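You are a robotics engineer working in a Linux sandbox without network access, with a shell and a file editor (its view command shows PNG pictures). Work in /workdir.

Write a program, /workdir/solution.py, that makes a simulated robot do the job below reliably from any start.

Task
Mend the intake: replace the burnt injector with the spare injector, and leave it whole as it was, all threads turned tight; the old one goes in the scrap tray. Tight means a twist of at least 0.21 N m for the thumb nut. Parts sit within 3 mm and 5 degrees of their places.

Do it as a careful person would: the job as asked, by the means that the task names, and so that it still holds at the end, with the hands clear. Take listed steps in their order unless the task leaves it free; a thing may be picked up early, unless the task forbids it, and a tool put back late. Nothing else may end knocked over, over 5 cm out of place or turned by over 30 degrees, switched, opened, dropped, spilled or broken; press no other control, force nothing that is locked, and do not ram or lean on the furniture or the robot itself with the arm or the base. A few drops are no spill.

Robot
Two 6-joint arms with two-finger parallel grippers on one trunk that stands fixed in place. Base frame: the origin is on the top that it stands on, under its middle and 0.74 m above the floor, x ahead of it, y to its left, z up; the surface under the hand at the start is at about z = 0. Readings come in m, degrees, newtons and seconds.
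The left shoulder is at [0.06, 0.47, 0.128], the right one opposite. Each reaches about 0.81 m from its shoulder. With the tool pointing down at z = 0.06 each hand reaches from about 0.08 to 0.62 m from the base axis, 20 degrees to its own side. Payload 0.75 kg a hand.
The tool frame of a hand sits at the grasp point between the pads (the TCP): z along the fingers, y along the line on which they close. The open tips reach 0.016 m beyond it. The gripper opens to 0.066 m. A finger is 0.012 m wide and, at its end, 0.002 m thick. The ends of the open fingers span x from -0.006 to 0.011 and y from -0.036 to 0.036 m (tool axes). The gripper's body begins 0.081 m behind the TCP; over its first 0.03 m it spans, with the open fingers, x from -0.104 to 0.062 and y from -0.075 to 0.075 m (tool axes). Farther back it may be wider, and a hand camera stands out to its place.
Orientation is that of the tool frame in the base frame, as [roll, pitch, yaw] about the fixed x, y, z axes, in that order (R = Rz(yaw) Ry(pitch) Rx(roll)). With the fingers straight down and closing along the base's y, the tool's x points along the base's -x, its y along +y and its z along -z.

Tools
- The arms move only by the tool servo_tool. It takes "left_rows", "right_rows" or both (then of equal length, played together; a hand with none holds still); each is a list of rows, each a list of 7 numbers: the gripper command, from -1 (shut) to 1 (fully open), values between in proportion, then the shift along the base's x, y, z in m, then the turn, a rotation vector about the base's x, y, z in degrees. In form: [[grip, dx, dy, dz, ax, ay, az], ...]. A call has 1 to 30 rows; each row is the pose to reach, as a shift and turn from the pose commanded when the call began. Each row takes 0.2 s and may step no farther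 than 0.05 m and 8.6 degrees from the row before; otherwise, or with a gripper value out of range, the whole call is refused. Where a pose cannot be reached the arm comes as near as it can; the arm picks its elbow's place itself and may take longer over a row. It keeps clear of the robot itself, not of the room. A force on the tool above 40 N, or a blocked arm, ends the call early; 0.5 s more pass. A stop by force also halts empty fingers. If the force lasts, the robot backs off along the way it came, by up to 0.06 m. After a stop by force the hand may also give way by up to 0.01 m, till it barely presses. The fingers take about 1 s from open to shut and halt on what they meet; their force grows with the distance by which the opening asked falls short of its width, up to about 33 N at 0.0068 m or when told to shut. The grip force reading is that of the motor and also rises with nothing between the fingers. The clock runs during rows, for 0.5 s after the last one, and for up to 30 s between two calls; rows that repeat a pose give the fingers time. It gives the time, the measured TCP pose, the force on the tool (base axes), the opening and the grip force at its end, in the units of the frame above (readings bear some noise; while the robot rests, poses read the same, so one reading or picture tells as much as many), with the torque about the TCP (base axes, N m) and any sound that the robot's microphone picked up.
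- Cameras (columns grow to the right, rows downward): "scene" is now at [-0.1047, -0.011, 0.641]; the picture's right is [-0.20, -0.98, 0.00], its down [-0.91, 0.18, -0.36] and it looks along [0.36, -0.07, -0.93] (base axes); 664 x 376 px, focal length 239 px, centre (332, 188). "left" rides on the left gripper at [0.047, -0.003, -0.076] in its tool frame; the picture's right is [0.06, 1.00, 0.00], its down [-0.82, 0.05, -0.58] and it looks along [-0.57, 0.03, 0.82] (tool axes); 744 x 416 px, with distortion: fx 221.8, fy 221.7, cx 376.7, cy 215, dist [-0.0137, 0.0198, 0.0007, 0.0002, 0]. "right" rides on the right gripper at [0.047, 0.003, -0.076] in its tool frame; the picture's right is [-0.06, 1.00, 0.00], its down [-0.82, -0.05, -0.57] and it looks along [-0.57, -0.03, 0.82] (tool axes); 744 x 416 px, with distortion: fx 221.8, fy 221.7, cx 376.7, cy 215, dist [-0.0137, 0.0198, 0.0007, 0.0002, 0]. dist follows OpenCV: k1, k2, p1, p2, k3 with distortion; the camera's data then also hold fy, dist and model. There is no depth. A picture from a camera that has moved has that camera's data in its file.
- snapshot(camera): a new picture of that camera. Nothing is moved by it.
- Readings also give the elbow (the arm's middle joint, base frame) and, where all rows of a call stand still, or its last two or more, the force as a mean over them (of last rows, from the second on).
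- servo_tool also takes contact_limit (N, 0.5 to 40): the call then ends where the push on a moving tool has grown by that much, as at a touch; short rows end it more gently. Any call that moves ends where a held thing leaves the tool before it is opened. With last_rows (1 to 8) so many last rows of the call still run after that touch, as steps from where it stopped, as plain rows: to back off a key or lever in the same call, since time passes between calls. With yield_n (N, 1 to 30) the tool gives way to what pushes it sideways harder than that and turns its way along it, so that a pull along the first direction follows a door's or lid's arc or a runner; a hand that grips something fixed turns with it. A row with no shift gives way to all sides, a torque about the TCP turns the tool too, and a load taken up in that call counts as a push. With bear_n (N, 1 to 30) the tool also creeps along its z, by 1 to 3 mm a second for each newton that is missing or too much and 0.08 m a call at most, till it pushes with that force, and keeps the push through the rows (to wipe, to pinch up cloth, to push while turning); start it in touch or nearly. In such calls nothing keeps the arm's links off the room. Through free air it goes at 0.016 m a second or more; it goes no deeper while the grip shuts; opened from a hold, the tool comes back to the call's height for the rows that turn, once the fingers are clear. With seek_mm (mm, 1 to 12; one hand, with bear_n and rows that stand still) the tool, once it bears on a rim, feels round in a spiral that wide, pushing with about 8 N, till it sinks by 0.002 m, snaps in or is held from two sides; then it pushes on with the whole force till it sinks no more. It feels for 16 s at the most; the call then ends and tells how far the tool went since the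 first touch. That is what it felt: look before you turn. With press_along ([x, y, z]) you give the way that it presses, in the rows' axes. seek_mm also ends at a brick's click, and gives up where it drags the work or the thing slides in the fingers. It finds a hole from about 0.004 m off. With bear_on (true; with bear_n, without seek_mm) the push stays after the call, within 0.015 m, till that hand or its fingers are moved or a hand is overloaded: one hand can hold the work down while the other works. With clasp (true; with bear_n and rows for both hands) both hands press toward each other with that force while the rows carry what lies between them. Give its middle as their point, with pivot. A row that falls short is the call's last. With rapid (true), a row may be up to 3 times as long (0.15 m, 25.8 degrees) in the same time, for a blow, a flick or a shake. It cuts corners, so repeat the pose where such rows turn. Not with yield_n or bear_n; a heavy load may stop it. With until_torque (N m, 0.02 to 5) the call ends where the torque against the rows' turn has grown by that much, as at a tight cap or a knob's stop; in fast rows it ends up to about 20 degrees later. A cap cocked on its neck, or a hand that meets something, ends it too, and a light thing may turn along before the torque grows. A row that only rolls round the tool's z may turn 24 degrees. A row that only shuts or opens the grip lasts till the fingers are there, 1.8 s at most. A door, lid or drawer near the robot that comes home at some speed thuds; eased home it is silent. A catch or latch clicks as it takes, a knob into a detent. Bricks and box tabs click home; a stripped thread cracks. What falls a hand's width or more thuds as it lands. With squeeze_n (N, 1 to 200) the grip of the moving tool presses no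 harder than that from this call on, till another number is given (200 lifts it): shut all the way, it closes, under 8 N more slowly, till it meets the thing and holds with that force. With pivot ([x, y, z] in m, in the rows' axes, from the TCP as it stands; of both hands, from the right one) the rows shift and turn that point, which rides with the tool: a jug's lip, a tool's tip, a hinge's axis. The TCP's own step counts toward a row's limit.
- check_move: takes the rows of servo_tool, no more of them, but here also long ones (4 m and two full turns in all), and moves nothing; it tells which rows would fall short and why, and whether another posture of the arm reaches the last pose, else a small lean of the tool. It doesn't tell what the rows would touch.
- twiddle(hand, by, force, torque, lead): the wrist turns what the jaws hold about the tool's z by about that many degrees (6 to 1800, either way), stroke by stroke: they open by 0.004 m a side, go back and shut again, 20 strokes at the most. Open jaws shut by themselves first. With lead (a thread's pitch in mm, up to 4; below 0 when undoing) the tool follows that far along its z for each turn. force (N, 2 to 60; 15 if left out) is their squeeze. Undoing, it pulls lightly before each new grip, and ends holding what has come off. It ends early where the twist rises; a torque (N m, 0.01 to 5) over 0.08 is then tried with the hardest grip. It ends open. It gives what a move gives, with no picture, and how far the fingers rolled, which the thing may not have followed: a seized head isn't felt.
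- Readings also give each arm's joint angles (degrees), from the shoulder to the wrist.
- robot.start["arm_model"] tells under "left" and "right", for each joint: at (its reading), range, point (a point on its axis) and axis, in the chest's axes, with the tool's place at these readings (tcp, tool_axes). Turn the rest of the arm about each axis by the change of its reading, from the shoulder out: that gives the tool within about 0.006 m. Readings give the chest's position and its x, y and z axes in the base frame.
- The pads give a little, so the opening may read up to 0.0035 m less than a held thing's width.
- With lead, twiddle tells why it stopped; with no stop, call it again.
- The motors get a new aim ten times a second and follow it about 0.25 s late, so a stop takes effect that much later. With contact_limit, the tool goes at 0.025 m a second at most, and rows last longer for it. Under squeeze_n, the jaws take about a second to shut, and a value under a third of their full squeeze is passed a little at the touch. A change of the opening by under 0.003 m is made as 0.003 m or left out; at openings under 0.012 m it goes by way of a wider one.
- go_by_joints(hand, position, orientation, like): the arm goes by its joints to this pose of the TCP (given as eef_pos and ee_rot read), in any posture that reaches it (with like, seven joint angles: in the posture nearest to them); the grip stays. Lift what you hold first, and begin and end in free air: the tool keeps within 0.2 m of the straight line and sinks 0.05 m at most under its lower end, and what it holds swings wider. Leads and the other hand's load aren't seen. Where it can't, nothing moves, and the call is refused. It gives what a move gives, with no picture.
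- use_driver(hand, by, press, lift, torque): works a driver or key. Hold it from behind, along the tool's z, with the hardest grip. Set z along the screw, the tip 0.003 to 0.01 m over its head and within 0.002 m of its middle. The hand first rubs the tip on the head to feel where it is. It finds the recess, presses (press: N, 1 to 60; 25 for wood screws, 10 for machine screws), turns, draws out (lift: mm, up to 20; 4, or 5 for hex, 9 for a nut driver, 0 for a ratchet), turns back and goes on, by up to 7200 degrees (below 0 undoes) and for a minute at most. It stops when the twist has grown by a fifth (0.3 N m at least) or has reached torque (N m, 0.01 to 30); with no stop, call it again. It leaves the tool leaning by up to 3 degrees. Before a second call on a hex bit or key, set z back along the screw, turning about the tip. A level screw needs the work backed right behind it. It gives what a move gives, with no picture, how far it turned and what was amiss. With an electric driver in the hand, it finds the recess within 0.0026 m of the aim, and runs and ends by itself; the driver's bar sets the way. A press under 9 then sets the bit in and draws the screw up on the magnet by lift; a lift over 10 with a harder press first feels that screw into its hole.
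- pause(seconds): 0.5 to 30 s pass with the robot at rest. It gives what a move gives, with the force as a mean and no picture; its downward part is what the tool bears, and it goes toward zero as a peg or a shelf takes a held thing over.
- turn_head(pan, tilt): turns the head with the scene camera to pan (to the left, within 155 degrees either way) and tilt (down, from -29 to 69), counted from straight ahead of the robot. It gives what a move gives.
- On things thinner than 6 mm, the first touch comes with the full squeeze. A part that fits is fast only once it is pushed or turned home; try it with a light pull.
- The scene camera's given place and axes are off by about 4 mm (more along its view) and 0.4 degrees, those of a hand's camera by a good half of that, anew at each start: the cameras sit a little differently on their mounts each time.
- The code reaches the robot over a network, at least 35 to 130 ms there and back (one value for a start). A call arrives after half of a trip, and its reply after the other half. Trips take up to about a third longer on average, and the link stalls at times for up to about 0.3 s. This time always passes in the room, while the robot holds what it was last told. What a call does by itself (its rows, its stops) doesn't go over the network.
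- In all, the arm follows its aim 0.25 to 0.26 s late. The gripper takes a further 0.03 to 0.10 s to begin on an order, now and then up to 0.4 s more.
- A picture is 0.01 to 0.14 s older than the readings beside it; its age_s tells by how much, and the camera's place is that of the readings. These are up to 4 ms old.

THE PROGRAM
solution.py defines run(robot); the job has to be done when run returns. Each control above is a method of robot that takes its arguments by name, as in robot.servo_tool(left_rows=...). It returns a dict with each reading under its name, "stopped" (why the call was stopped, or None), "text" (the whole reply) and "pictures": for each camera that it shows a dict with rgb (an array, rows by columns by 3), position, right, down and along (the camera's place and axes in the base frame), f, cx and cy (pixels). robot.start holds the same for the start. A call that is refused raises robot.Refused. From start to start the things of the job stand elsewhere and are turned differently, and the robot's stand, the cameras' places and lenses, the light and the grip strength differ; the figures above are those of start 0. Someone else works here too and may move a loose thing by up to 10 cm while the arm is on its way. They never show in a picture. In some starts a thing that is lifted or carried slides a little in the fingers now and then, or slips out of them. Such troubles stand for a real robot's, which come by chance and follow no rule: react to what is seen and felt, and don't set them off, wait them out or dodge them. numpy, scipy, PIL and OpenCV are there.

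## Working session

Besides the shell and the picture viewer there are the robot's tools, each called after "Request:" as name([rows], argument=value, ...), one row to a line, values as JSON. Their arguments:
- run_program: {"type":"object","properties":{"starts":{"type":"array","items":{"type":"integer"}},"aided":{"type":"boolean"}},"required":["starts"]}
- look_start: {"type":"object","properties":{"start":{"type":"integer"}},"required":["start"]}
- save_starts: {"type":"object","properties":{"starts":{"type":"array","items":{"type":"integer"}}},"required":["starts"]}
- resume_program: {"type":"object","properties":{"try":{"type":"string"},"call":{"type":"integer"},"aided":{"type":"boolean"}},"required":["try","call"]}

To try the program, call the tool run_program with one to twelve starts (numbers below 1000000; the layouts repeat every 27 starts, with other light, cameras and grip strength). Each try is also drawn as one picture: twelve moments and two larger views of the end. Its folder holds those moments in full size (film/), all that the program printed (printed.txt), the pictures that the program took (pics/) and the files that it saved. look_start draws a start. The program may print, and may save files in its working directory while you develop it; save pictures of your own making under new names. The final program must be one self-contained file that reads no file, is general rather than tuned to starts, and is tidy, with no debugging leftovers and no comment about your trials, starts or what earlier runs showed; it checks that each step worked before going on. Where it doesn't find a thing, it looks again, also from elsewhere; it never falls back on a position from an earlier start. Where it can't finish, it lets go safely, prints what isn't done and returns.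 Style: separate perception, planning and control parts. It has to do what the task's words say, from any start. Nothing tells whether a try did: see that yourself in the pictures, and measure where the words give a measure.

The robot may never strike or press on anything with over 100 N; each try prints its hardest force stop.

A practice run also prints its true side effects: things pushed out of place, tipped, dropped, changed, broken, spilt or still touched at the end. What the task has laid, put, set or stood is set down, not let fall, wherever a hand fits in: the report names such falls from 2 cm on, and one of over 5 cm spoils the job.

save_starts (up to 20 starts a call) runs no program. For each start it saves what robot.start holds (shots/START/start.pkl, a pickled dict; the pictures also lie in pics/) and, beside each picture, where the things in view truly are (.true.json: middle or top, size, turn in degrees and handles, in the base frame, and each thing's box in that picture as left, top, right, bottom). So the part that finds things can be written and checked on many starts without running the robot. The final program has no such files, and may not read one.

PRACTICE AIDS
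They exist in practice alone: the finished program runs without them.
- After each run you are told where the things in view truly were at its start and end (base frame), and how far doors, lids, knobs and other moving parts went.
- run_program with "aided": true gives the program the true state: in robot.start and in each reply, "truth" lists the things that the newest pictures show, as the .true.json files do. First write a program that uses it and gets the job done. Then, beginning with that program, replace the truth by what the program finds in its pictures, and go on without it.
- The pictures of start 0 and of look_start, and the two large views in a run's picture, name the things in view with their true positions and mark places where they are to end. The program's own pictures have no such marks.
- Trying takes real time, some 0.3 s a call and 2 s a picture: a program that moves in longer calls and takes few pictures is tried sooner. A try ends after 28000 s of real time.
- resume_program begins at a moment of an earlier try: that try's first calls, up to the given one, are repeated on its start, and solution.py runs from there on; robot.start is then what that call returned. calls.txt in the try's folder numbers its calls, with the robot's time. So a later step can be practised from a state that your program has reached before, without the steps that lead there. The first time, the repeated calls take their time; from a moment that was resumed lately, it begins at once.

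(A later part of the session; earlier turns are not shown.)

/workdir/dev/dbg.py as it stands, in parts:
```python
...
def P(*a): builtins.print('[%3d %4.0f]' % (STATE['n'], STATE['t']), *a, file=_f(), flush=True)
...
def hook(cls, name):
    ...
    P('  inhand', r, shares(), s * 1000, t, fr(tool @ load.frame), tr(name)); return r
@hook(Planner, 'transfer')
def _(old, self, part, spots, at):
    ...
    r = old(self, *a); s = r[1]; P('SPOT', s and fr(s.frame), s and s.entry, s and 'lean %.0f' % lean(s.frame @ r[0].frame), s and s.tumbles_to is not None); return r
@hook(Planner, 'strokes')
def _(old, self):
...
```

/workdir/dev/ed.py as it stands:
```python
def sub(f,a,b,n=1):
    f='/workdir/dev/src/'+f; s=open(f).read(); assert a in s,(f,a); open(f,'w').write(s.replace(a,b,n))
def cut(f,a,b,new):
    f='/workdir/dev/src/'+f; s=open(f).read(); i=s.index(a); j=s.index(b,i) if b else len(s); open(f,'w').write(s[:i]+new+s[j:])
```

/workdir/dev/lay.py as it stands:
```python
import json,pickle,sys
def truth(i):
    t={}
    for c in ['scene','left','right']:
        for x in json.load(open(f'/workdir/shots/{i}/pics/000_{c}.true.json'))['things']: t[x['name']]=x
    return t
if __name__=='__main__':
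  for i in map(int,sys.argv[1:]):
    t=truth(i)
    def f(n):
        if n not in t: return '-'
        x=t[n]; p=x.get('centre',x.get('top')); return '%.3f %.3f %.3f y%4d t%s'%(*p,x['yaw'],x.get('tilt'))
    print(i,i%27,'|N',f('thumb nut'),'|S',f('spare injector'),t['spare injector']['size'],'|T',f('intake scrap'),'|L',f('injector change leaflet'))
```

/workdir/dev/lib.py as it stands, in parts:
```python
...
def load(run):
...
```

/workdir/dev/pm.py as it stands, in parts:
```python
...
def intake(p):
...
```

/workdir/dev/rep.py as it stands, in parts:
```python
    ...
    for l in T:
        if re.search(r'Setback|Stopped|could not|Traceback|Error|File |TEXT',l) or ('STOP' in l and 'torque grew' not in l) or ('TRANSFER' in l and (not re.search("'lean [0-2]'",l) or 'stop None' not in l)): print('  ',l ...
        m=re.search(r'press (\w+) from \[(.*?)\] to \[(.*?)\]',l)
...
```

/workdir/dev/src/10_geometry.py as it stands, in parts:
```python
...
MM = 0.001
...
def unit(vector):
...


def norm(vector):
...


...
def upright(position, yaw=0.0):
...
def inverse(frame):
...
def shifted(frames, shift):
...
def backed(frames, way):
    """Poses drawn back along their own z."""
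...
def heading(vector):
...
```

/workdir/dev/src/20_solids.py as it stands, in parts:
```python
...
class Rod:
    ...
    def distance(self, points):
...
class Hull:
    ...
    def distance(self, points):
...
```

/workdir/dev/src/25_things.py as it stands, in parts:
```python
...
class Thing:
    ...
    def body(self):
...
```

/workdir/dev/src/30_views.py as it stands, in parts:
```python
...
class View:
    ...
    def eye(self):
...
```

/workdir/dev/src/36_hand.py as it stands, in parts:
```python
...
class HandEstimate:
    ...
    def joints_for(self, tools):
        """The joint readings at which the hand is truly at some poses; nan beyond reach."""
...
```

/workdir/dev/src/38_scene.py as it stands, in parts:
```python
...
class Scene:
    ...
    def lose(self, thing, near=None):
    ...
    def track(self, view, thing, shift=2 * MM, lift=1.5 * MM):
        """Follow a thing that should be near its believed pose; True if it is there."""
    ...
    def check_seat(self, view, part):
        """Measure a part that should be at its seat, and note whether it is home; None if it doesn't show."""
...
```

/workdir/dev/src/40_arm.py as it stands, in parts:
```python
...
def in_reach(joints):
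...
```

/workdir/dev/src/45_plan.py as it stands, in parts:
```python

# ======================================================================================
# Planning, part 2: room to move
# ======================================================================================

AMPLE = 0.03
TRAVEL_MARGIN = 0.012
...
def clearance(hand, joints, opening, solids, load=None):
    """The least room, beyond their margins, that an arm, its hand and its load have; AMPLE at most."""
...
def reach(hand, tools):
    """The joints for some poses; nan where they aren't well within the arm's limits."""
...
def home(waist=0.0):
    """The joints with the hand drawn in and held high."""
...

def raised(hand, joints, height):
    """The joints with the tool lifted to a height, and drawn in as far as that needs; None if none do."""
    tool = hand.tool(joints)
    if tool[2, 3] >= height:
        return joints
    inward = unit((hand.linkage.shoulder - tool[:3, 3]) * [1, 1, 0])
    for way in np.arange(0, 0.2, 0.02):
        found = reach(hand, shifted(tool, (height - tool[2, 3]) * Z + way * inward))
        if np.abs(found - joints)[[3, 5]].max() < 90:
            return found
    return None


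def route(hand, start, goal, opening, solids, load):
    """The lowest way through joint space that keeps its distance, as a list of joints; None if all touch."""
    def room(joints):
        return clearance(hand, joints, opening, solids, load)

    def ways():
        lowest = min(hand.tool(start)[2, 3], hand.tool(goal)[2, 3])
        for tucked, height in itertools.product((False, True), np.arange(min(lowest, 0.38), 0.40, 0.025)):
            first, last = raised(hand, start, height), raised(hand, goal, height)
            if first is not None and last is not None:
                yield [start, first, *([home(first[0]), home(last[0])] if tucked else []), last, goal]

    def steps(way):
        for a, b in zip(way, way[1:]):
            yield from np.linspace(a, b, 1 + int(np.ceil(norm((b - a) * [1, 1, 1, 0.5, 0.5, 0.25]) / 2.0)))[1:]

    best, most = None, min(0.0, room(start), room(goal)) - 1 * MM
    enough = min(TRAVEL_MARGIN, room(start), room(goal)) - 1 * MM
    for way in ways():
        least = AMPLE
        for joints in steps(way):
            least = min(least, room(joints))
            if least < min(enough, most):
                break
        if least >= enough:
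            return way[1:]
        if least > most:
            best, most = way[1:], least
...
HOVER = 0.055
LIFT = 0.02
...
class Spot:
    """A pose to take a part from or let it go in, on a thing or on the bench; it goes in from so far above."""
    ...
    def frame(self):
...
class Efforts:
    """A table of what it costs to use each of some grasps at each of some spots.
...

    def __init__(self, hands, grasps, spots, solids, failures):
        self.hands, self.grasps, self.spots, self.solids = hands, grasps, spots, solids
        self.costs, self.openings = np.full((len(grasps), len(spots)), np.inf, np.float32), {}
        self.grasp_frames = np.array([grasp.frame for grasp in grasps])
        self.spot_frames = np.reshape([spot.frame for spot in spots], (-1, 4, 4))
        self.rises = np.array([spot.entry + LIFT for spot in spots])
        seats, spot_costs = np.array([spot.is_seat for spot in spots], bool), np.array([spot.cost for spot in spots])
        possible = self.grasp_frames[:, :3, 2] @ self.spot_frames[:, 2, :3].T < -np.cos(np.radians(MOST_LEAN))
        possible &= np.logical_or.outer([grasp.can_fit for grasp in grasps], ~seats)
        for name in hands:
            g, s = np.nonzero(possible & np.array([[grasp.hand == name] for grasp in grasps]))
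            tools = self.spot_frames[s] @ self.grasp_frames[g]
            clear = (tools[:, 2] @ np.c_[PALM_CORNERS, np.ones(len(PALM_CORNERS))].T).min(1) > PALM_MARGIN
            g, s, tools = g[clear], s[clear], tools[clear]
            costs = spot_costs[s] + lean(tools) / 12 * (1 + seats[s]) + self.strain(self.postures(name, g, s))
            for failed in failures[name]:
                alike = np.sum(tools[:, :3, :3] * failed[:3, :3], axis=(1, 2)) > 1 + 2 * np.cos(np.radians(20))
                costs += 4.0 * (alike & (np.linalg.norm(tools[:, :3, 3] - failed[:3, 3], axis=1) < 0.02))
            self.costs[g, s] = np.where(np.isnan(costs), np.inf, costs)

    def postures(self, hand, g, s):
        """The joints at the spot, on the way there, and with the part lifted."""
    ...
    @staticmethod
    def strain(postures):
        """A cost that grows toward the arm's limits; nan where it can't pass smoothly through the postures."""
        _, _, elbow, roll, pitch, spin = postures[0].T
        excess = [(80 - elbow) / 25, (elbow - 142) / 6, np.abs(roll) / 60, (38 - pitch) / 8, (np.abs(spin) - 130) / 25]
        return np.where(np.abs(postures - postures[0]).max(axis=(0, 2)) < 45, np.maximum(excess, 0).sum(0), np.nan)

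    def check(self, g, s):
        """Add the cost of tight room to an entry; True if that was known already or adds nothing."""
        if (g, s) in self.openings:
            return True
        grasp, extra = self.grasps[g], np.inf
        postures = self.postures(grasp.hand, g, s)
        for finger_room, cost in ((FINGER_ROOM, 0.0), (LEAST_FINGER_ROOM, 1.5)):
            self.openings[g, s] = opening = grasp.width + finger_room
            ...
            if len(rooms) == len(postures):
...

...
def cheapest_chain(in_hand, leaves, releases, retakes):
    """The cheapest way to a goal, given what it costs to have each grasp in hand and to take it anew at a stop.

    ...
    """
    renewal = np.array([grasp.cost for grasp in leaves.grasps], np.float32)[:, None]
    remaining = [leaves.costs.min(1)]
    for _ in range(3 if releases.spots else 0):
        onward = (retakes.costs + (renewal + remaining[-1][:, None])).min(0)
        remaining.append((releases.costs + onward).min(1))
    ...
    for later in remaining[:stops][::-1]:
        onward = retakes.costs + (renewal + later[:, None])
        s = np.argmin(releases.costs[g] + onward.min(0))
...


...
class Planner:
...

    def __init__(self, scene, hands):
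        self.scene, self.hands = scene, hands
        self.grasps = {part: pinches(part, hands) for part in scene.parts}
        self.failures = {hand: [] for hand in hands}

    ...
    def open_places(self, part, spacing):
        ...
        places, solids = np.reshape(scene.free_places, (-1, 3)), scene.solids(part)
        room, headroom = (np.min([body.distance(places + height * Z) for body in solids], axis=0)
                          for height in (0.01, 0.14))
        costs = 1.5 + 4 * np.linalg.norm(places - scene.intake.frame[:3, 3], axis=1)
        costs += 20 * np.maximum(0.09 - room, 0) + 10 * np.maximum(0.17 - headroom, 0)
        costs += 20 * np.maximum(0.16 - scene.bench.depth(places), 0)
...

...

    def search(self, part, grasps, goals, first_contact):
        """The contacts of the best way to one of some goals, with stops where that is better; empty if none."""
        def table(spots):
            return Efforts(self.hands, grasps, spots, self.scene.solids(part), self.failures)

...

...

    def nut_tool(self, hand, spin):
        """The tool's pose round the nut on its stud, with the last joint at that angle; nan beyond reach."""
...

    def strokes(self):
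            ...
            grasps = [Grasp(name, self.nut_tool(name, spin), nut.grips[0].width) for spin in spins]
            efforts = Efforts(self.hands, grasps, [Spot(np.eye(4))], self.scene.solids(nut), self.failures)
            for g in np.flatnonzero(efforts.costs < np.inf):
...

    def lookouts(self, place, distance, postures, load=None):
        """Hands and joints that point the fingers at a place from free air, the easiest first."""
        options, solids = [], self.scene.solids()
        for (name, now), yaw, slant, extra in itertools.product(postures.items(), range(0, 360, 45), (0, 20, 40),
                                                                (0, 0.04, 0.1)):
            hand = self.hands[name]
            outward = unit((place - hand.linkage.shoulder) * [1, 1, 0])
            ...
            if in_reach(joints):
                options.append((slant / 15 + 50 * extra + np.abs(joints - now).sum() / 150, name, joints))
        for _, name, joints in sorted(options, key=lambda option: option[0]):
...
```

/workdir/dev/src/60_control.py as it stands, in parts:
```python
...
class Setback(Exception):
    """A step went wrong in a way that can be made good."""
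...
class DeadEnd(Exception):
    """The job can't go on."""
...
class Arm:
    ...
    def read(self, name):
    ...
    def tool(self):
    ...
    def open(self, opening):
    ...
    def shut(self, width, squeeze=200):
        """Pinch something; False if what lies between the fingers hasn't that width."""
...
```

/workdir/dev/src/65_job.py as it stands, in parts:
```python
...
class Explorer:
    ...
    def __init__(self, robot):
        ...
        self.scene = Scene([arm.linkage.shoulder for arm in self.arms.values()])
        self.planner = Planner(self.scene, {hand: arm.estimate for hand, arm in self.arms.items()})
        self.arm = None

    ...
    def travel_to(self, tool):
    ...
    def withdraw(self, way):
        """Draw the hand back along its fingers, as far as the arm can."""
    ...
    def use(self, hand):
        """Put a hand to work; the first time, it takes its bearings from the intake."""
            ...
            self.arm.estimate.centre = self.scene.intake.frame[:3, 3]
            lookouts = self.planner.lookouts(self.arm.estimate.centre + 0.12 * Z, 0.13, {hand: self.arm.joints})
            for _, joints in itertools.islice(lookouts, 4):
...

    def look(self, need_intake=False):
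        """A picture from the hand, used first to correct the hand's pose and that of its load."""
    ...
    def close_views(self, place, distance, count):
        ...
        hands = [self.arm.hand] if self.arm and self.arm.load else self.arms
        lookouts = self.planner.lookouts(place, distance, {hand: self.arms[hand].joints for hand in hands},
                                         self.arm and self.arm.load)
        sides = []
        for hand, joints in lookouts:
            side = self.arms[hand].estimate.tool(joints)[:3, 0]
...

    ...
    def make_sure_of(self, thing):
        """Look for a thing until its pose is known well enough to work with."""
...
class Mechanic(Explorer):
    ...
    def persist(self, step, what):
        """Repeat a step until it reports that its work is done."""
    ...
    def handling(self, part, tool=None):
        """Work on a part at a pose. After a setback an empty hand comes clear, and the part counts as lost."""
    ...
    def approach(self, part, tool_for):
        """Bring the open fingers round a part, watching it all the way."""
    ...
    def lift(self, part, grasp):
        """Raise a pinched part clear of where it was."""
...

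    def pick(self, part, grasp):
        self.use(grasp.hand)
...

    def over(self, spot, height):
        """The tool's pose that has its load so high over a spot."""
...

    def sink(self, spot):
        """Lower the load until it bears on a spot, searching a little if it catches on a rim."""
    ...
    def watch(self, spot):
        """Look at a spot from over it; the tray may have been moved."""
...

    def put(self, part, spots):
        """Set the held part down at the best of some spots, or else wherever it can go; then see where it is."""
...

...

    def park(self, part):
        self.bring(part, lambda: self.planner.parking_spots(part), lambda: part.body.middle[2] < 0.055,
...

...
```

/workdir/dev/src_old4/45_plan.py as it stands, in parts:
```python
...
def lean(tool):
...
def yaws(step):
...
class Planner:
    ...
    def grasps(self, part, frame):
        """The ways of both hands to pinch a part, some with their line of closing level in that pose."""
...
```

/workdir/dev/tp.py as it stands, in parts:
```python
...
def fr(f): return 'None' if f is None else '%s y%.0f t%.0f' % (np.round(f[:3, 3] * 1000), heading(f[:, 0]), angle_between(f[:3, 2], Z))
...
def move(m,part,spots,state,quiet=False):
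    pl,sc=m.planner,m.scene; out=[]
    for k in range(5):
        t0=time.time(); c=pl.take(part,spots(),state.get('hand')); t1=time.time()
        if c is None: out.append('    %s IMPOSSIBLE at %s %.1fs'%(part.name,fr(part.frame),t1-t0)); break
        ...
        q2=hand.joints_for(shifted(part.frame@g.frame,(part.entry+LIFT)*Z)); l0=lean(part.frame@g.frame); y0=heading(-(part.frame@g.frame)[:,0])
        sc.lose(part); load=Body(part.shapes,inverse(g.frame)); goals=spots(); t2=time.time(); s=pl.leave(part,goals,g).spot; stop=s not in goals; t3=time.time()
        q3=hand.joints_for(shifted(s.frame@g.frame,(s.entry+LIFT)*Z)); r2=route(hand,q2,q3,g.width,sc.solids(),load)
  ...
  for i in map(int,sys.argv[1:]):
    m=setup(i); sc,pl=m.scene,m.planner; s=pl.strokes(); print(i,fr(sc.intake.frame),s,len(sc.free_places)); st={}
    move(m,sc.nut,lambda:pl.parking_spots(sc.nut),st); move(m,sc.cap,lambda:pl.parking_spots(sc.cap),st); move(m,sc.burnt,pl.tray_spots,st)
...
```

```bash
cd /workdir/dev; python3 - <<'EOF'
from ed import *
sub('45_plan.py','''                yield [start, first, *([home(first[0]), home(last[0])] if tucked else []), last, goal]
''','''                yield [start, first, *([home(first[0]), home(last[0])] if tucked else []), last, goal]
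        random = np.random.default_rng(0)
        for spread in np.linspace(0.05, 0.25, 300):
            ends = shifted(np.array([hand.tool(start), hand.tool(goal)]), spread * random.uniform((-1, -1, 0), 1, (2, 3)))
            if np.abs(reach(hand, ends) - [start, goal]).max() < 90:
                yield [start, *reach(hand, ends), goal]
''')
sub('45_plan.py','''costs = 1.5 + 4 * np.linalg.norm(places - scene.intake.frame[:3, 3], axis=1)
        costs += 20 * np.maximum(0.09 - room, 0) + 10 * np.maximum(0.17 - headroom, 0)''','''costs = 1.0 + 6 * np.linalg.norm(places - scene.intake.frame[:3, 3], axis=1)
        costs += 20 * np.maximum(0.08 - room, 0) + 10 * np.maximum(0.14 - headroom, 0)''')
EOF
export OMP_NUM_THREADS=1; (python3 tp.py $(seq 0 13) > /tmp/p1.txt 2>&1 &  python3 tp.py $(seq 14 26) > /tmp/p2.txt 2>&1; wait); cat /tmp/p1.txt /tmp/p2.txt | awk '/Strokes/{print; n=0; next} {n++; if (n<=2 || $0 !~ /lean  0.*lean  0/ || /NOROUTE/ || /STOP/) print}' | cut -c1-140 | sed 's/np.int64//g'
```

```text
0 [120.  50.   0.] y0 t0 Strokes(hand='left', tight_end=(-160), loose_end=(160)) 481
    thumb nut       left  w28+13 lean  0 yaw  150 -> [300. 440.   0.] y0 t0 lean  0  routes 3/369 3/205 1.0+0.8+0.6s
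    fuel cap        left  w22+13 lean  0 yaw  -90 -> [260. 320.   0.] y180 t0 lean  0  routes 3/200 5/369 1.2+1.1+1.9s
1 [120.  50.   0.] y0 t0 Strokes(hand='left', tight_end=(-160), loose_end=(160)) 475
    thumb nut       right w28+13 lean  0 yaw -150 -> [  60. -120.    0.] y90 t0 lean  0  routes 3/369 3/216 0.8+0.9+2.3s
    fuel cap        left  w22+13 lean  0 yaw  -90 -> [ 20. 200.   0.] y0 t0 lean  0  routes 3/369 3/181 1.0+0.9+0.4s
2 [120. -50.   0.] y0 t0 Strokes(hand='right', tight_end=(160), loose_end=(-160)) 486
    thumb nut       right w28+13 lean  0 yaw  180 -> [ 180. -200.    0.] y90 t0 lean  0  routes 3/369 3/195 0.9+0.8+0.3s
    fuel cap        left  w22+13 lean  0 yaw  -90 -> [220. 120.   0.] y0 t0 lean  0  routes 3/369 3/181 1.1+1.0+0.5s
3 [380.  50.   0.] y180 t0 Strokes(hand='left', tight_end=(-160), loose_end=(160)) 388
    thumb nut       left  w28+13 lean  0 yaw  180 -> [260. 280.   0.] y-135 t0 lean  0  routes 3/369 3/195 0.7+0.8+0.2s
    fuel cap        left  w22+13 lean  0 yaw  -90 -> [460. 200.   0.] y0 t0 lean  0  routes 3/198 3/181 0.7+0.7+0.4s
    spare injector  right w12+13 lean 30 yaw   27 -> [380.  50.  66.] y180 t0 lean 30  routes 3/369 3/180 0.3+0.0+0.1s
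4 [120.  50.   0.] y0 t0 Strokes(hand='left', tight_end=(-160), loose_end=(160)) 461
    thumb nut       left  w28+13 lean  0 yaw  150 -> [260.  80.   0.] y90 t0 lean  0  routes 3/369 3/195 0.9+0.7+0.2s
    fuel cap        left  w22+13 lean  0 yaw  -90 -> [300. 240.   0.] y0 t0 lean  0  routes 3/198 3/181 1.1+0.9+0.2s
5 [ 380. -150.    0.] y180 t0 Strokes(hand='right', tight_end=(160), loose_end=(-160)) 260
    thumb nut       right w28+13 lean  0 yaw  -60 -> [ 460. -320.    0.] y0 t0 lean  0  routes 3/369 3/195 0.3+0.3+0.4s
    fuel cap        right w22+13 lean  0 yaw   90 -> [ 460. -400.    0.] y0 t0 lean  0  routes 3/198 3/181 0.3+0.3+0.1s
    burnt injector  left  w12+13 lean 60 yaw  -90 -> [404. 162.   4.] y131 t0 lean 60  routes 3/369 3/243 2.7+0.3+0.2s
6 [120. -50.   0.] y0 t0 Strokes(hand='right', tight_end=(160), loose_end=(-160)) 486
    thumb nut       right w28+13 lean  0 yaw  180 -> [ 220. -240.    0.] y0 t0 lean  0  routes 3/369 3/195 1.1+1.0+0.2s
    fuel cap        right w22+13 lean  0 yaw   90 -> [ 260. -320.    0.] y0 t0 lean  0  routes 3/198 3/181 1.3+1.3+0.3s
7 [120.  50.   0.] y0 t0 Strokes(hand='left', tight_end=(-160), loose_end=(160)) 420
    thumb nut       left  w28+13 lean  0 yaw  150 -> [220. 240.   0.] y90 t0 lean  0  routes 3/369 3/195 0.9+0.8+0.4s
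    fuel cap        left  w22+13 lean  0 yaw  -90 -> [300. 280.   0.] y0 t0 lean  0  routes 3/198 3/181 0.9+0.9+0.4s
8 [120.   0.   0.] y0 t0 Strokes(hand='right', tight_end=(160), loose_end=(-160)) 469
    thumb nut       right w28+13 lean  0 yaw  180 -> [ 180. -160.    0.] y45 t0 lean  0  routes 3/369 3/195 1.1+1.0+0.3s
    fuel cap        right w22+13 lean  0 yaw   90 -> [ 300. -320.    0.] y0 t0 lean  0  routes 3/198 3/181 1.2+1.1+0.5s
9 [120.  50.   0.] y0 t0 Strokes(hand='left', tight_end=(-160), loose_end=(160)) 447
    thumb nut       left  w28+13 lean  0 yaw  150 -> [220. 280.   0.] y90 t0 lean  0  routes 3/369 3/195 0.8+0.7+0.3s
    fuel cap        left  w22+13 lean  0 yaw  -90 -> [260. 200.   0.] y0 t0 lean  0  routes 3/198 3/181 1.0+0.9+0.2s
10 [ 30. 100.   0.] y180 t0 Strokes(hand='left', tight_end=(-48), loose_end=(160)) 239
    thumb nut       left  w28+13 lean  0 yaw   -0 -> [-20. 280.   0.] y180 t0 lean  0  routes 3/369 3/195 0.2+0.2+0.2s
    fuel cap        left  w22+13 lean  0 yaw  -60 -> [140. -80.   0.] y45 t0 lean  0  routes 3/198 3/267 0.2+0.2+0.7s
11 [120.  50.   0.] y0 t0 Strokes(hand='left', tight_end=(-160), loose_end=(160)) 466
    thumb nut       left  w28+13 lean  0 yaw  150 -> [220. 320.   0.] y-135 t0 lean  0  routes 3/369 3/195 0.9+0.8+0.6s
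    fuel cap        left  w22+13 lean  0 yaw  -90 -> [ 20. 200.   0.] y0 t0 lean  0  routes 3/200 3/181 1.1+1.1+0.7s
    spare injector  left  w12+13 lean 15 yaw  111 -> [120.  50.  66.] y0 t0 lean 15  routes 3/369 3/179 0.5+0.0+0.2s
12 [120.  50.   0.] y0 t0 Strokes(hand='left', tight_end=(-160), loose_end=(160)) 434
    thumb nut       left  w28+13 lean  0 yaw  150 -> [ 20. 200.   0.] y45 t0 lean  0  routes 3/369 3/195 0.8+0.6+0.4s
    fuel cap        left  w22+13 lean  0 yaw  -90 -> [-20. 120.   0.] y-90 t0 lean  0  routes 3/198 3/182 0.9+0.8+2.1s
13 [ 30. 100.   0.] y180 t0 Strokes(hand='left', tight_end=(-48), loose_end=(160)) 187
    thumb nut       left  w28+13 lean  0 yaw   -0 -> [-100.  280.    0.] y45 t0 lean  0  routes 3/369 3/195 0.2+0.2+0.4s
    fuel cap        left  w22+13 lean  0 yaw  -60 -> [-140.  160.    0.] y0 t0 lean  0  routes 3/375 5/369 0.2+0.2+1.1s
14 [120. -50.   0.] y0 t0 Strokes(hand='right', tight_end=(160), loose_end=(-160)) 468
    thumb nut       right w28+13 lean  0 yaw  180 -> [ -20. -120.    0.] y90 t0 lean  0  routes 3/369 3/216 1.2+0.9+1.7s
    fuel cap        left  w22+13 lean  0 yaw  -90 -> [300. 240.   0.] y0 t0 lean  0  routes 3/369 3/217 1.3+1.1+0.5s
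15 [120.  50.   0.] y0 t0 Strokes(hand='left', tight_end=(-160), loose_end=(160)) 452
    thumb nut       left  w28+13 lean  0 yaw  150 -> [220. 200.   0.] y90 t0 lean  0  routes 3/369 3/195 0.9+0.7+0.3s
    fuel cap        left  w22+13 lean  0 yaw  -90 -> [260.  40.   0.] y0 t0 lean  0  routes 3/198 3/181 1.0+0.8+0.2s
16 [120. -50.   0.] y0 t0 Strokes(hand='right', tight_end=(160), loose_end=(-160)) 487
    thumb nut       right w28+13 lean  0 yaw  180 -> [ 180. -240.    0.] y0 t0 lean  0  routes 3/369 3/195 1.0+1.0+0.3s
    fuel cap        right w22+13 lean  0 yaw   90 -> [ 260. -280.    0.] y45 t0 lean  0  routes 3/198 3/181 1.1+1.1+0.2s
17 [120.  50.   0.] y0 t0 Strokes(hand='left', tight_end=(-160), loose_end=(160)) 429
    thumb nut       left  w28+13 lean  0 yaw  150 -> [220. 200.   0.] y90 t0 lean  0  routes 3/369 3/195 0.8+0.6+0.3s
    fuel cap        left  w22+13 lean  0 yaw  -90 -> [260. 280.   0.] y0 t0 lean  0  routes 3/198 3/181 0.8+0.8+0.2s
18 [120.  50.   0.] y0 t0 Strokes(hand='left', tight_end=(-160), loose_end=(160)) 472
    thumb nut       right w28+13 lean  0 yaw -150 -> [ 220. -120.    0.] y0 t0 lean  0  routes 3/369 3/195 1.2+0.8+0.3s
    fuel cap        left  w22+13 lean  0 yaw  -90 -> [ 20. 240.   0.] y0 t0 lean  0  routes 3/369 3/181 1.1+1.0+0.4s
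19 [120.  50.   0.] y0 t0 Strokes(hand='left', tight_end=(-160), loose_end=(160)) 459
    thumb nut       right w28+13 lean  0 yaw -150 -> [ 220. -120.    0.] y0 t0 lean  0  routes 3/369 3/195 0.9+0.8+0.3s
    fuel cap        left  w22+13 lean  0 yaw  -90 -> [ 20. 200.   0.] y0 t0 lean  0  routes 3/369 3/181 0.9+0.9+0.4s
20 [120.  50.   0.] y0 t0 Strokes(hand='left', tight_end=(-160), loose_end=(160)) 463
    thumb nut       left  w28+13 lean  0 yaw  150 -> [220. 280.   0.] y90 t0 lean  0  routes 3/369 3/195 1.0+1.0+0.4s
    fuel cap        left  w22+13 lean  0 yaw  -90 -> [ 20. 200.   0.] y0 t0 lean  0  routes 3/198 3/181 1.0+1.2+0.4s
21 [120.  50.   0.] y0 t0 Strokes(hand='left', tight_end=(-160), loose_end=(160)) 440
    thumb nut       left  w28+13 lean  0 yaw  150 -> [220. 280.   0.] y90 t0 lean  0  routes 3/369 3/195 0.9+0.8+0.3s
    fuel cap        left  w22+13 lean  0 yaw  -90 -> [300. 240.   0.] y90 t0 lean  0  routes 3/198 3/263 1.0+1.0+4.8s
22 [120. -50.   0.] y0 t0 Strokes(hand='right', tight_end=(160), loose_end=(-160)) 499
    thumb nut       right w28+13 lean  0 yaw  180 -> [ 260. -360.    0.] y0 t0 lean  0  routes 3/369 3/195 1.2+1.0+0.5s
    fuel cap        right w22+13 lean  0 yaw   90 -> [ 260. -280.    0.] y-135 t0 lean  0  routes 3/200 5/369 1.4+1.1+1.5s
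23 [120. 100.   0.] y0 t0 Strokes(hand='left', tight_end=(-160), loose_end=(160)) 469
    thumb nut       left  w28+13 lean  0 yaw  180 -> [260. 280.   0.] y135 t0 lean  0  routes 3/369 3/195 1.1+1.0+0.3s
    fuel cap        left  w22+13 lean  0 yaw  -90 -> [260. 120.   0.] y0 t0 lean  0  routes 3/198 3/181 1.1+1.1+0.2s
    burnt injector  left  w20+13 lean 15 yaw   -0 -> [  30. -151.    4.] y-85 t0 lean 15  routes 3/176 3/316 0.1+0.0+6.4s
    spare injector  left  w12+13 lean 30 yaw  137 -> [340. 360.   0.] y-45 t0 lean 60 STOP routes 3/119 3/213 0.4+0.3+0.9s
24 [120. -50.   0.] y0 t0 Strokes(hand='right', tight_end=(160), loose_end=(-160)) 427
    thumb nut       right w28+13 lean  0 yaw  180 -> [ 220. -240.    0.] y0 t0 lean  0  routes 3/369 3/195 0.8+0.6+0.2s
    fuel cap        right w22+13 lean  0 yaw   90 -> [260. -80.   0.] y0 t0 lean  0  routes 3/198 3/181 0.9+0.8+0.2s
25 [120.  50.   0.] y0 t0 Strokes(hand='left', tight_end=(-160), loose_end=(160)) 439
    thumb nut       right w28+13 lean  0 yaw -150 -> [ 100. -120.    0.] y0 t0 lean  0  routes 3/369 3/195 0.9+0.7+0.3s
    fuel cap        left  w22+13 lean  0 yaw  -90 -> [-20. 160.   0.] y0 t0 lean  0  routes 3/369 5/369 1.1+0.9+0.9s
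26 [120.  50.   0.] y0 t0 Strokes(hand='left', tight_end=(-160), loose_end=(160)) 498
    thumb nut       left  w28+13 lean  0 yaw  150 -> [220. 200.   0.] y90 t0 lean  0  routes 3/369 3/195 0.9+0.8+0.3s
    fuel cap        left  w22+13 lean  0 yaw  -90 -> [-20. 240.   0.] y0 t0 lean  0  routes 3/198 3/217 1.0+1.0+0.4s
```

```bash
cd /workdir/dev; python3 - <<'EOF'
from ed import *
cut('45_plan.py','def raised(','''

# ======================================================================================
# Planning, part 3''','''def raised(hand, joints, height):
    """The joints with the tool lifted to a height, and drawn in as far as that needs; nan if none do."""
    tool = hand.tool(joints)
    if tool[2, 3] >= height:
        return joints
    inward = unit((hand.linkage.shoulder - tool[:3, 3]) * [1, 1, 0])
    options = reach(hand, np.array([shifted(tool, (height - tool[2, 3]) * Z + way * inward)
                                    for way in np.arange(0, 0.2, 0.02)]))
    return next((found for found in options if np.abs(found - joints).max() < 90), joints * np.nan)


def ways(hand, start, goal):
    """Lists of joints that lead from start to goal, the low and plain ones first."""
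    ends, found = np.array([hand.tool(start), hand.tool(goal)]), []
    for height in np.arange(min(*ends[:, 2, 3], 0.38), 0.40, 0.025):
        first, last = raised(hand, start, height), raised(hand, goal, height)
        found += [(height, [first, last]), (height + 0.25, [first, home(first[0]), home(last[0]), last])]
    random = np.random.default_rng(0)
    for spread in np.linspace(0.04, 0.25, 200):
        corners = shifted(ends, spread * random.uniform((-1, -1, 0), 1, (2, 3)))
        if np.abs(reach(hand, corners) - [start, goal]).max() < 90:
            found.append((corners[:, 2, 3].max() + spread + 0.03, reach(hand, corners)))
    return [[start, *way, goal] for _, way in sorted(found, key=lambda option: option[0]) if in_reach(way)]


def route(hand, start, goal, opening, solids, load):
    """The best way through joint space that keeps its distance, as a list of joints; None if all touch."""
    def room(joints):
        return clearance(hand, joints, opening, solids, load)

    def steps(way):
        fine = np.vstack([np.linspace(a, b, 2 + int(norm((b - a) * [1, 1, 1, 0.5, 0.5, 0.25]) / 2.0))[1:]
                          for a, b in zip(way, way[1:])])
        return itertools.chain(*(fine[first::8] for first in (4, 0, 2, 6, 1, 3, 5, 7)))

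    best, most = None, min(0.0, room(start), room(goal)) - 1 * MM
    enough = min(TRAVEL_MARGIN, room(start), room(goal)) - 1 * MM
    for way in ways(hand, start, goal):
        least = AMPLE
        for joints in steps(way):
            least = min(least, room(joints))
            if least < min(enough, most):
                break
        if least >= enough:
            return way[1:]
        if least > most:
            best, most = way[1:], least
    return best
''')
sub('45_plan.py','''        room, headroom = (np.min([body.distance(places + height * Z) for body in solids], axis=0)
                          for height in (0.01, 0.14))
''','''        room, headroom = (np.min([body.distance(places + height * Z) for body in bodies], axis=0)
                          for bodies, height in ((solids, 0.01), (scene.robot, 0.14)))
''')
sub('45_plan.py','10 * np.maximum(0.14 - headroom, 0)','25 * np.maximum(0.16 - headroom, 0)')
sub('45_plan.py','''    def __init__(self, hands, grasps, spots, solids, failures):
        self.hands, self.grasps, self.spots, self.solids = hands, grasps, spots, solids
''','''    def __init__(self, planner, grasps, spots, solids):
        self.hands, self.grasps, self.spots, self.solids = planner.hands, grasps, spots, solids
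''')
sub('45_plan.py','for name in hands:\n            g, s','for name, now in planner.postures().items():\n            g, s')
sub('45_plan.py','self.strain(self.postures(name, g, s))','self.strain(self.postures(name, g, s), now)')
sub('45_plan.py','for failed in failures[name]:','for failed in planner.failures[name]:')
cut('45_plan.py','    def strain(postures):','    def check(','''    def strain(postures, now):
        """A cost that grows with the way to go and toward the arm's limits; nan if the postures don't join up."""
        _, _, elbow, roll, pitch, spin = postures[0].T
        excess = [(80 - elbow) / 25, (elbow - 142) / 6, np.abs(roll) / 60, (38 - pitch) / 8, (np.abs(spin) - 130) / 25,
                  np.abs(postures[0] - now).sum(1) / 400]
        return np.where(np.abs(postures - postures[0]).max(axis=(0, 2)) < 45, np.maximum(excess, 0).sum(0), np.nan)

''')
sub('45_plan.py','''    def __init__(self, scene, hands):
        self.scene, self.hands = scene, hands
''','''    def __init__(self, scene, hands, postures):
        self.scene, self.hands, self.postures = scene, hands, postures
''')
sub('45_plan.py','Efforts(self.hands, grasps, spots, self.scene.solids(part), self.failures)','Efforts(self, grasps, spots, self.scene.solids(part))')
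sub('45_plan.py','Efforts(self.hands, grasps, [Spot(np.eye(4))], self.scene.solids(nut), self.failures)','Efforts(self, grasps, [Spot(np.eye(4))], self.scene.solids(nut))')
cut('45_plan.py','    def search(self','    def nut_tool(','''    def search(self, part, grasps, goals, starts):
        """The first contact of the best way to one of some goals, with stops where that is better, or None.

        Without spots to start from, the part is in the first of the grasps already.
        """
        def table(spots):
            return Efforts(self, grasps, spots, self.scene.solids(part))

        takes, leaves, (least, contact) = table(starts), table(goals), (np.inf, None)
        in_hand = np.r_[0.0, np.full(len(grasps) - 1, np.inf)]
        for with_stops in (False, True):
            stops = self.stops(part) if with_stops else []
            releases, retakes = table(stops), table([stop.outcome for stop in stops])
            for _ in range(self.PATIENCE):
                cost, chain = cheapest_chain(takes.costs.min(1) + takes.grasp_costs if starts else in_hand,
                                             leaves, releases, retakes)
                if cost >= least:
                    break
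                if starts:
                    chain.insert(0, (takes, chain[0][1], takes.costs[chain[0][1]].argmin()))
                if all(efforts.check(g, s) for efforts, g, s in chain):
                    least, contact = cost, chain[0][0].contact(*chain[0][1:])
            if least < self.AWKWARD + min(goal.cost for goal in goals):
                break
        return contact

    def take(self, part, goals):
        """How to take a part on its way to one of some goals, or None."""
        levelled = part.frame @ upright((0, 0, 0), heading(part.frame[2]) + 90)
        poses = [levelled @ yaw for yaw in yaws(30)] if part.round else [part.frame]
        return self.search(part, self.grasps[part], goals, [Spot(frame, entry=part.entry) for frame in poses])

    def leave(self, part, goals, held):
        """Where to let go of a held part on its way to one of some goals, or None."""
        return self.search(part, [replace(held, cost=np.inf), *self.grasps[part]], goals, [])

''')
sub('45_plan.py','''        self.spot_frames = np''','''        self.grasp_costs = np.array([grasp.cost for grasp in grasps], np.float32)
        self.spot_frames = np''')
sub('45_plan.py','''    renewal = np.array([grasp.cost for grasp in leaves.grasps], np.float32)[:, None]
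''','')
sub('45_plan.py','(renewal + remaining[-1][:, None])','(retakes.grasp_costs + remaining[-1])[:, None]')
sub('45_plan.py','(renewal + later[:, None])','(retakes.grasp_costs + later)[:, None]')
sub('45_plan.py','''    def lookouts(self, place, distance, postures, load=None):
        """Hands and joints that point the fingers at a place from free air, the easiest first."""
        options, solids = [], self.scene.solids()
        for (name, now), yaw, slant, extra in itertools.product(postures.items(), range(0, 360, 45), (0, 20, 40),
                                                                (0, 0.04, 0.1)):
''','''    def lookouts(self, place, distance, hands, load=None):
        """Hands and joints that point the fingers at a place from free air, the easiest first."""
        options, solids, now = [], self.scene.solids(), self.postures()
        for name, yaw, slant, extra in itertools.product(hands, range(0, 360, 45), (0, 20, 40), (0, 0.04, 0.1)):
''')
sub('45_plan.py','np.abs(joints - now).sum() / 150','np.abs(joints - now[name]).sum() / 150')
sub('65_job.py','''{hand: arm.estimate for hand, arm in self.arms.items()})''','''{hand: arm.estimate for hand, arm in self.arms.items()},
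                               lambda: {hand: arm.joints for hand, arm in self.arms.items()})''')
sub('65_job.py','0.13, {hand: self.arm.joints})','0.13, [hand])')
sub('65_job.py','''        lookouts = self.planner.lookouts(place, distance, {hand: self.arms[hand].joints for hand in hands},
                                         self.arm and self.arm.load)
        sides = []
        for hand, joints in lookouts:''','''        sides = []
        for hand, joints in self.planner.lookouts(place, distance, hands, self.arm and self.arm.load):''')
cut('65_job.py','    def pick(self','    def over(','''    def pick(self, part, contact):
        grasp, part.frame = contact.grasp, contact.spot.frame
        self.use(grasp.hand)
        self.arm.open(contact.opening)
        with self.handling(part, part.frame @ grasp.frame):
            self.travel_to(backed(part.frame @ grasp.frame, HOVER))
            self.approach(part, lambda: part.frame @ grasp.frame)
            in_hand = inverse(self.arm.tool) @ part.frame
            if not self.arm.shut(grasp.width):
                raise Setback(f"the fingers missed the {part.name}")
            centred = shifted(in_hand, (inverse(grasp.frame)[1, 3] - in_hand[1, 3]) * Y)
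            self.lift(part, replace(grasp, frame=inverse(centred)))

''')
cut('65_job.py','    def put(self','    def park(','''    def put(self, part, contact):
        """Set the held part down, then see where it is."""
        arm, scene, spot = self.arm, self.scene, contact.spot
        with self.handling(part, self.over(spot, 0.0)):
            self.travel_to(self.over(spot, spot.entry + LIFT))
            self.watch(spot)
            self.sink(spot)
            part.frame, part.inspected = spot.frame if spot.entry else arm.tool @ arm.load.frame, True
            arm.open(contact.opening)
            self.withdraw(0.04)
        if spot.tumbles_to is not None:
            return scene.lose(part)
        view = self.look()
        if not (scene.check_seat(view, part) is not None if spot.is_seat else scene.track(view, part)):
            scene.lose(part)

    def bring(self, part, goals, arrived, what):
        """Move a part until it is seen to have arrived, by way of stops where one move can't do it."""
        def step():
            self.make_sure_of(self.scene.tray)
            if not self.holding:
                self.make_sure_of(part)
                if arrived():
                    return True
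                contact = self.planner.take(part, goals())
                if contact is None:
                    part.inspected = False
                    raise Setback(f"no hand can take the {part.name}")
                self.pick(part, contact)
            held = replace(self.grasp, frame=inverse(self.arm.load.frame))
            contact = (self.planner.leave(part, goals(), held)
                       or self.planner.leave(part, self.planner.stops(part), held))
            if contact is None:
                raise DeadEnd(f"there is no place for the {part.name}")
            self.put(part, contact)
            return False

        self.persist(step, what)

''')
s=open('tp.py').read()
s=s.replace("pl.take(part,spots(),state.get('hand'))","pl.take(part,spots())").replace("    pl,sc=m.planner,m.scene; out=[]\n","    pl,sc=m.planner,m.scene; out=[]; pl.postures=lambda:{h:state['q'] if state.get('hand')==h else home() for h in pl.hands}\n")
s=s.replace("sc.lose(part); load","state.update(hand=g.hand,q=q2); sc.lose(part); load")
s=s.replace("len(sc.free_places)); st={}","len(sc.free_places)); st={}; st.update(hand=s.hand,q=pl.hands[s.hand].joints_for(pl.nut_tool(s.hand,s.loose_end)))")
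open('tp.py','w').write(s)
s=open('dbg.py').read()
i=s.index("@hook(Planner, 'transfer')"); j=s.index("@hook(Planner, 'strokes')")
s=s[:i]+'''@hook(Planner, 'take')
def _(old, self, part, goals):
    t0 = time.process_time(); c = old(self, part, goals); g = c and c.grasp; T = c and c.spot.frame @ g.frame
    P('TRANSFER', part.name, g and (g.hand, 'lean %.0f' % lean(T), 'yaw %.0f' % heading(-T[:, 0]), round(g.width, 4), round(c.opening - g.width, 4), round(g.cost, 1)), '%.1fs' % (time.process_time() - t0)); return c
@hook(Planner, 'leave')
def _(old, self, part, goals, held):
    t0 = time.process_time(); c = old(self, part, goals, held); s = c and c.spot
    P('SPOT', s and fr(s.frame), s and 'lean %.0f' % lean(s.frame @ held.frame), '' if s in goals else 'STOPOVER', 'TUMBLE' if s and s.tumbles_to is not None else '', '%.1fs' % (time.process_time() - t0)); return c
'''+s[j:]
open('dbg.py','w').write(s)
s=open('rep.py').read()
s=s.replace("""or ('TRANSFER' in l and (not re.search("'lean [0-2]'",l) or 'stop None' not in l))""","""or ('TRANSFER' in l and not re.search("'lean [0-2]'",l)) or 'DROP' in l""")
open('rep.py','w').write(s)
EOF
export OMP_NUM_THREADS=1; (python3 tp.py $(seq 0 13) > /tmp/p1.txt 2>&1 &  python3 tp.py $(seq 14 26) > /tmp/p2.txt 2>&1; wait); cat /tmp/p1.txt /tmp/p2.txt | awk '/Strokes/{printf "\n%s: ",$1; n=0; next} {n++; if ($0 !~ /lean  0.*lean  0/ || /NOROUTE/ || /STOP/ || /routes [^ ]* [0-9]\/(2[5-9]|3)/) printf "\n%s",$0; else if (n<=2) {sub(/.*->/,""); sub(/y.*/,""); printf "%s",$0}}' | cut -c1-140
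```

```text
0:  [260. 360.   0.]  [ 20. 240.   0.] 
1:  [260. -40.   0.]  [ 20. 200.   0.] 
2:  [ 180. -200.    0.]  [ 180. -280.    0.] 
3:  [460. 200.   0.]  [260. 280.   0.] 
    spare injector  right w12+13 lean 30 yaw   27 -> [380.  50.  66.] y180 t0 lean 30  routes 3/369 3/180 0.3+0.0+0.1s
4:  [260.  80.   0.]  [260. 240.   0.] 
5:  [ 460. -280.    0.]  [ 460. -360.    0.] 
    burnt injector  left  w12+13 lean 60 yaw   90 -> [404. 162.   4.] y131 t0 lean 60  routes 3/369 3/238 2.3+0.3+0.3s
6:  [ 180. -240.    0.]  [ 260. -280.    0.] 
7:  [220. 240.   0.]  [300. 280.   0.] 
8:  [ 180. -160.    0.]  [ 220. -240.    0.] 
9:  [220. 280.   0.]  [260. 200.   0.] 
10:  [-20. 240.   0.]  [180. 120.   0.] 
11:  [220. 280.   0.]  [ 20. 200.   0.] 
    spare injector  left  w12+13 lean 15 yaw  111 -> [120.  50.  66.] y0 t0 lean 15  routes 3/369 3/179 0.5+0.0+0.3s
12:  [ 20. 200.   0.]  [  60. -200.    0.] 
13:  [-100.  200.    0.] 
    fuel cap        left  w22+13 lean  0 yaw  -60 -> [-20. 240.   0.] y90 t0 lean  0  routes 3/198 3/267 0.3+0.3+0.5s
    fuel cap        left  w22+13 lean  0 yaw -150 -> [ 30. 100. 121.] y180 t0 lean  0  routes 3/178 3/285 0.1+0.0+0.7s
14:  [ -20. -160.    0.]  [260. 240.   0.] 
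15:  [220. 200.   0.]  [260.  40.   0.] 
16:  [ 180. -240.    0.]  [ 260. -280.    0.] 
17:  [220. 200.   0.]  [260. 280.   0.] 
18:  [ 220. -120.    0.]  [ 20. 240.   0.] 
19:  [ 220. -120.    0.]  [260. -40.   0.] 
20:  [220. 280.   0.]  [ 20. 200.   0.] 
21:  [220. 280.   0.]  [300. 240.   0.] 
22: 
    thumb nut       right w28+13 lean  0 yaw -150 -> [ 260. -280.    0.] y90 t0 lean  0  routes 3/218 5/369 1.5+1.0+0.9s [ 260. -360.    0.]
23:  [260. 280.   0.]  [260. 120.   0.] 
    burnt injector  left  w20+13 lean 15 yaw   -0 -> [  30. -151.    4.] y-85 t0 lean 15  routes 3/176 3/220 0.4+0.1+1.0s
    spare injector  left  w12+13 lean 30 yaw  137 -> [300. 440.   0.] y-90 t0 lean 60 STOP routes 3/106 3/163 0.4+0.3+0.8s
24:  [260. -80.   0.]  [ 180. -240.    0.] 
25:  [ 140. -120.    0.]  [  60. -160.    0.] 
26:  [-20. 240.   0.]  [220. 200.   0.] 
```

```bash
cd /workdir; ls; ls dev dev/src; wc -l dev/src/*.py; cat dev/b.sh
```

```text
dev
pics
runs
shots
solution.py
start0
dev:
FP.pkl
P1.pkl
P2.pkl
an1.py
b.sh
ba0.py
c2.py
c3.py
calib.py
dbg.py
ds.py
e1.py
e10.py
e11.py
e12.py
e2.py
e3.py
e4.py
e5.py
e6.py
e7.py
e8.py
e9.py
ed.py
explib.py
lay.py
lib.py
mis.py
mont.py
pm.py
rep.py
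s1.py
sheet.py
src
src_old1
src_old2
src_old3
src_old4
t1.py
t2.py
t3.py
t4.py
t5.py
t6.py
t7.py
t8.py
td.py
tf.py
tfa.sh
tp.py
z1.py
z2.py
z3.py
z4.py

dev/src:
10_geometry.py
20_solids.py
25_things.py
30_views.py
35_find.py
36_hand.py
38_scene.py
40_arm.py
45_plan.py
60_control.py
65_job.py
   122 dev/src/10_geometry.py
   143 dev/src/20_solids.py
   161 dev/src/25_things.py
   218 dev/src/30_views.py
   163 dev/src/35_find.py
    86 dev/src/36_hand.py
   148 dev/src/38_scene.py
    61 dev/src/40_arm.py
   392 dev/src/45_plan.py
   220 dev/src/60_control.py
   458 dev/src/65_job.py
  2172 total
cd /workdir/dev; cat src/[1-6]*.py dbg.py $1 > ../solution.py; python3 -c "import ast;ast.parse(open('../solution.py').read())"
```

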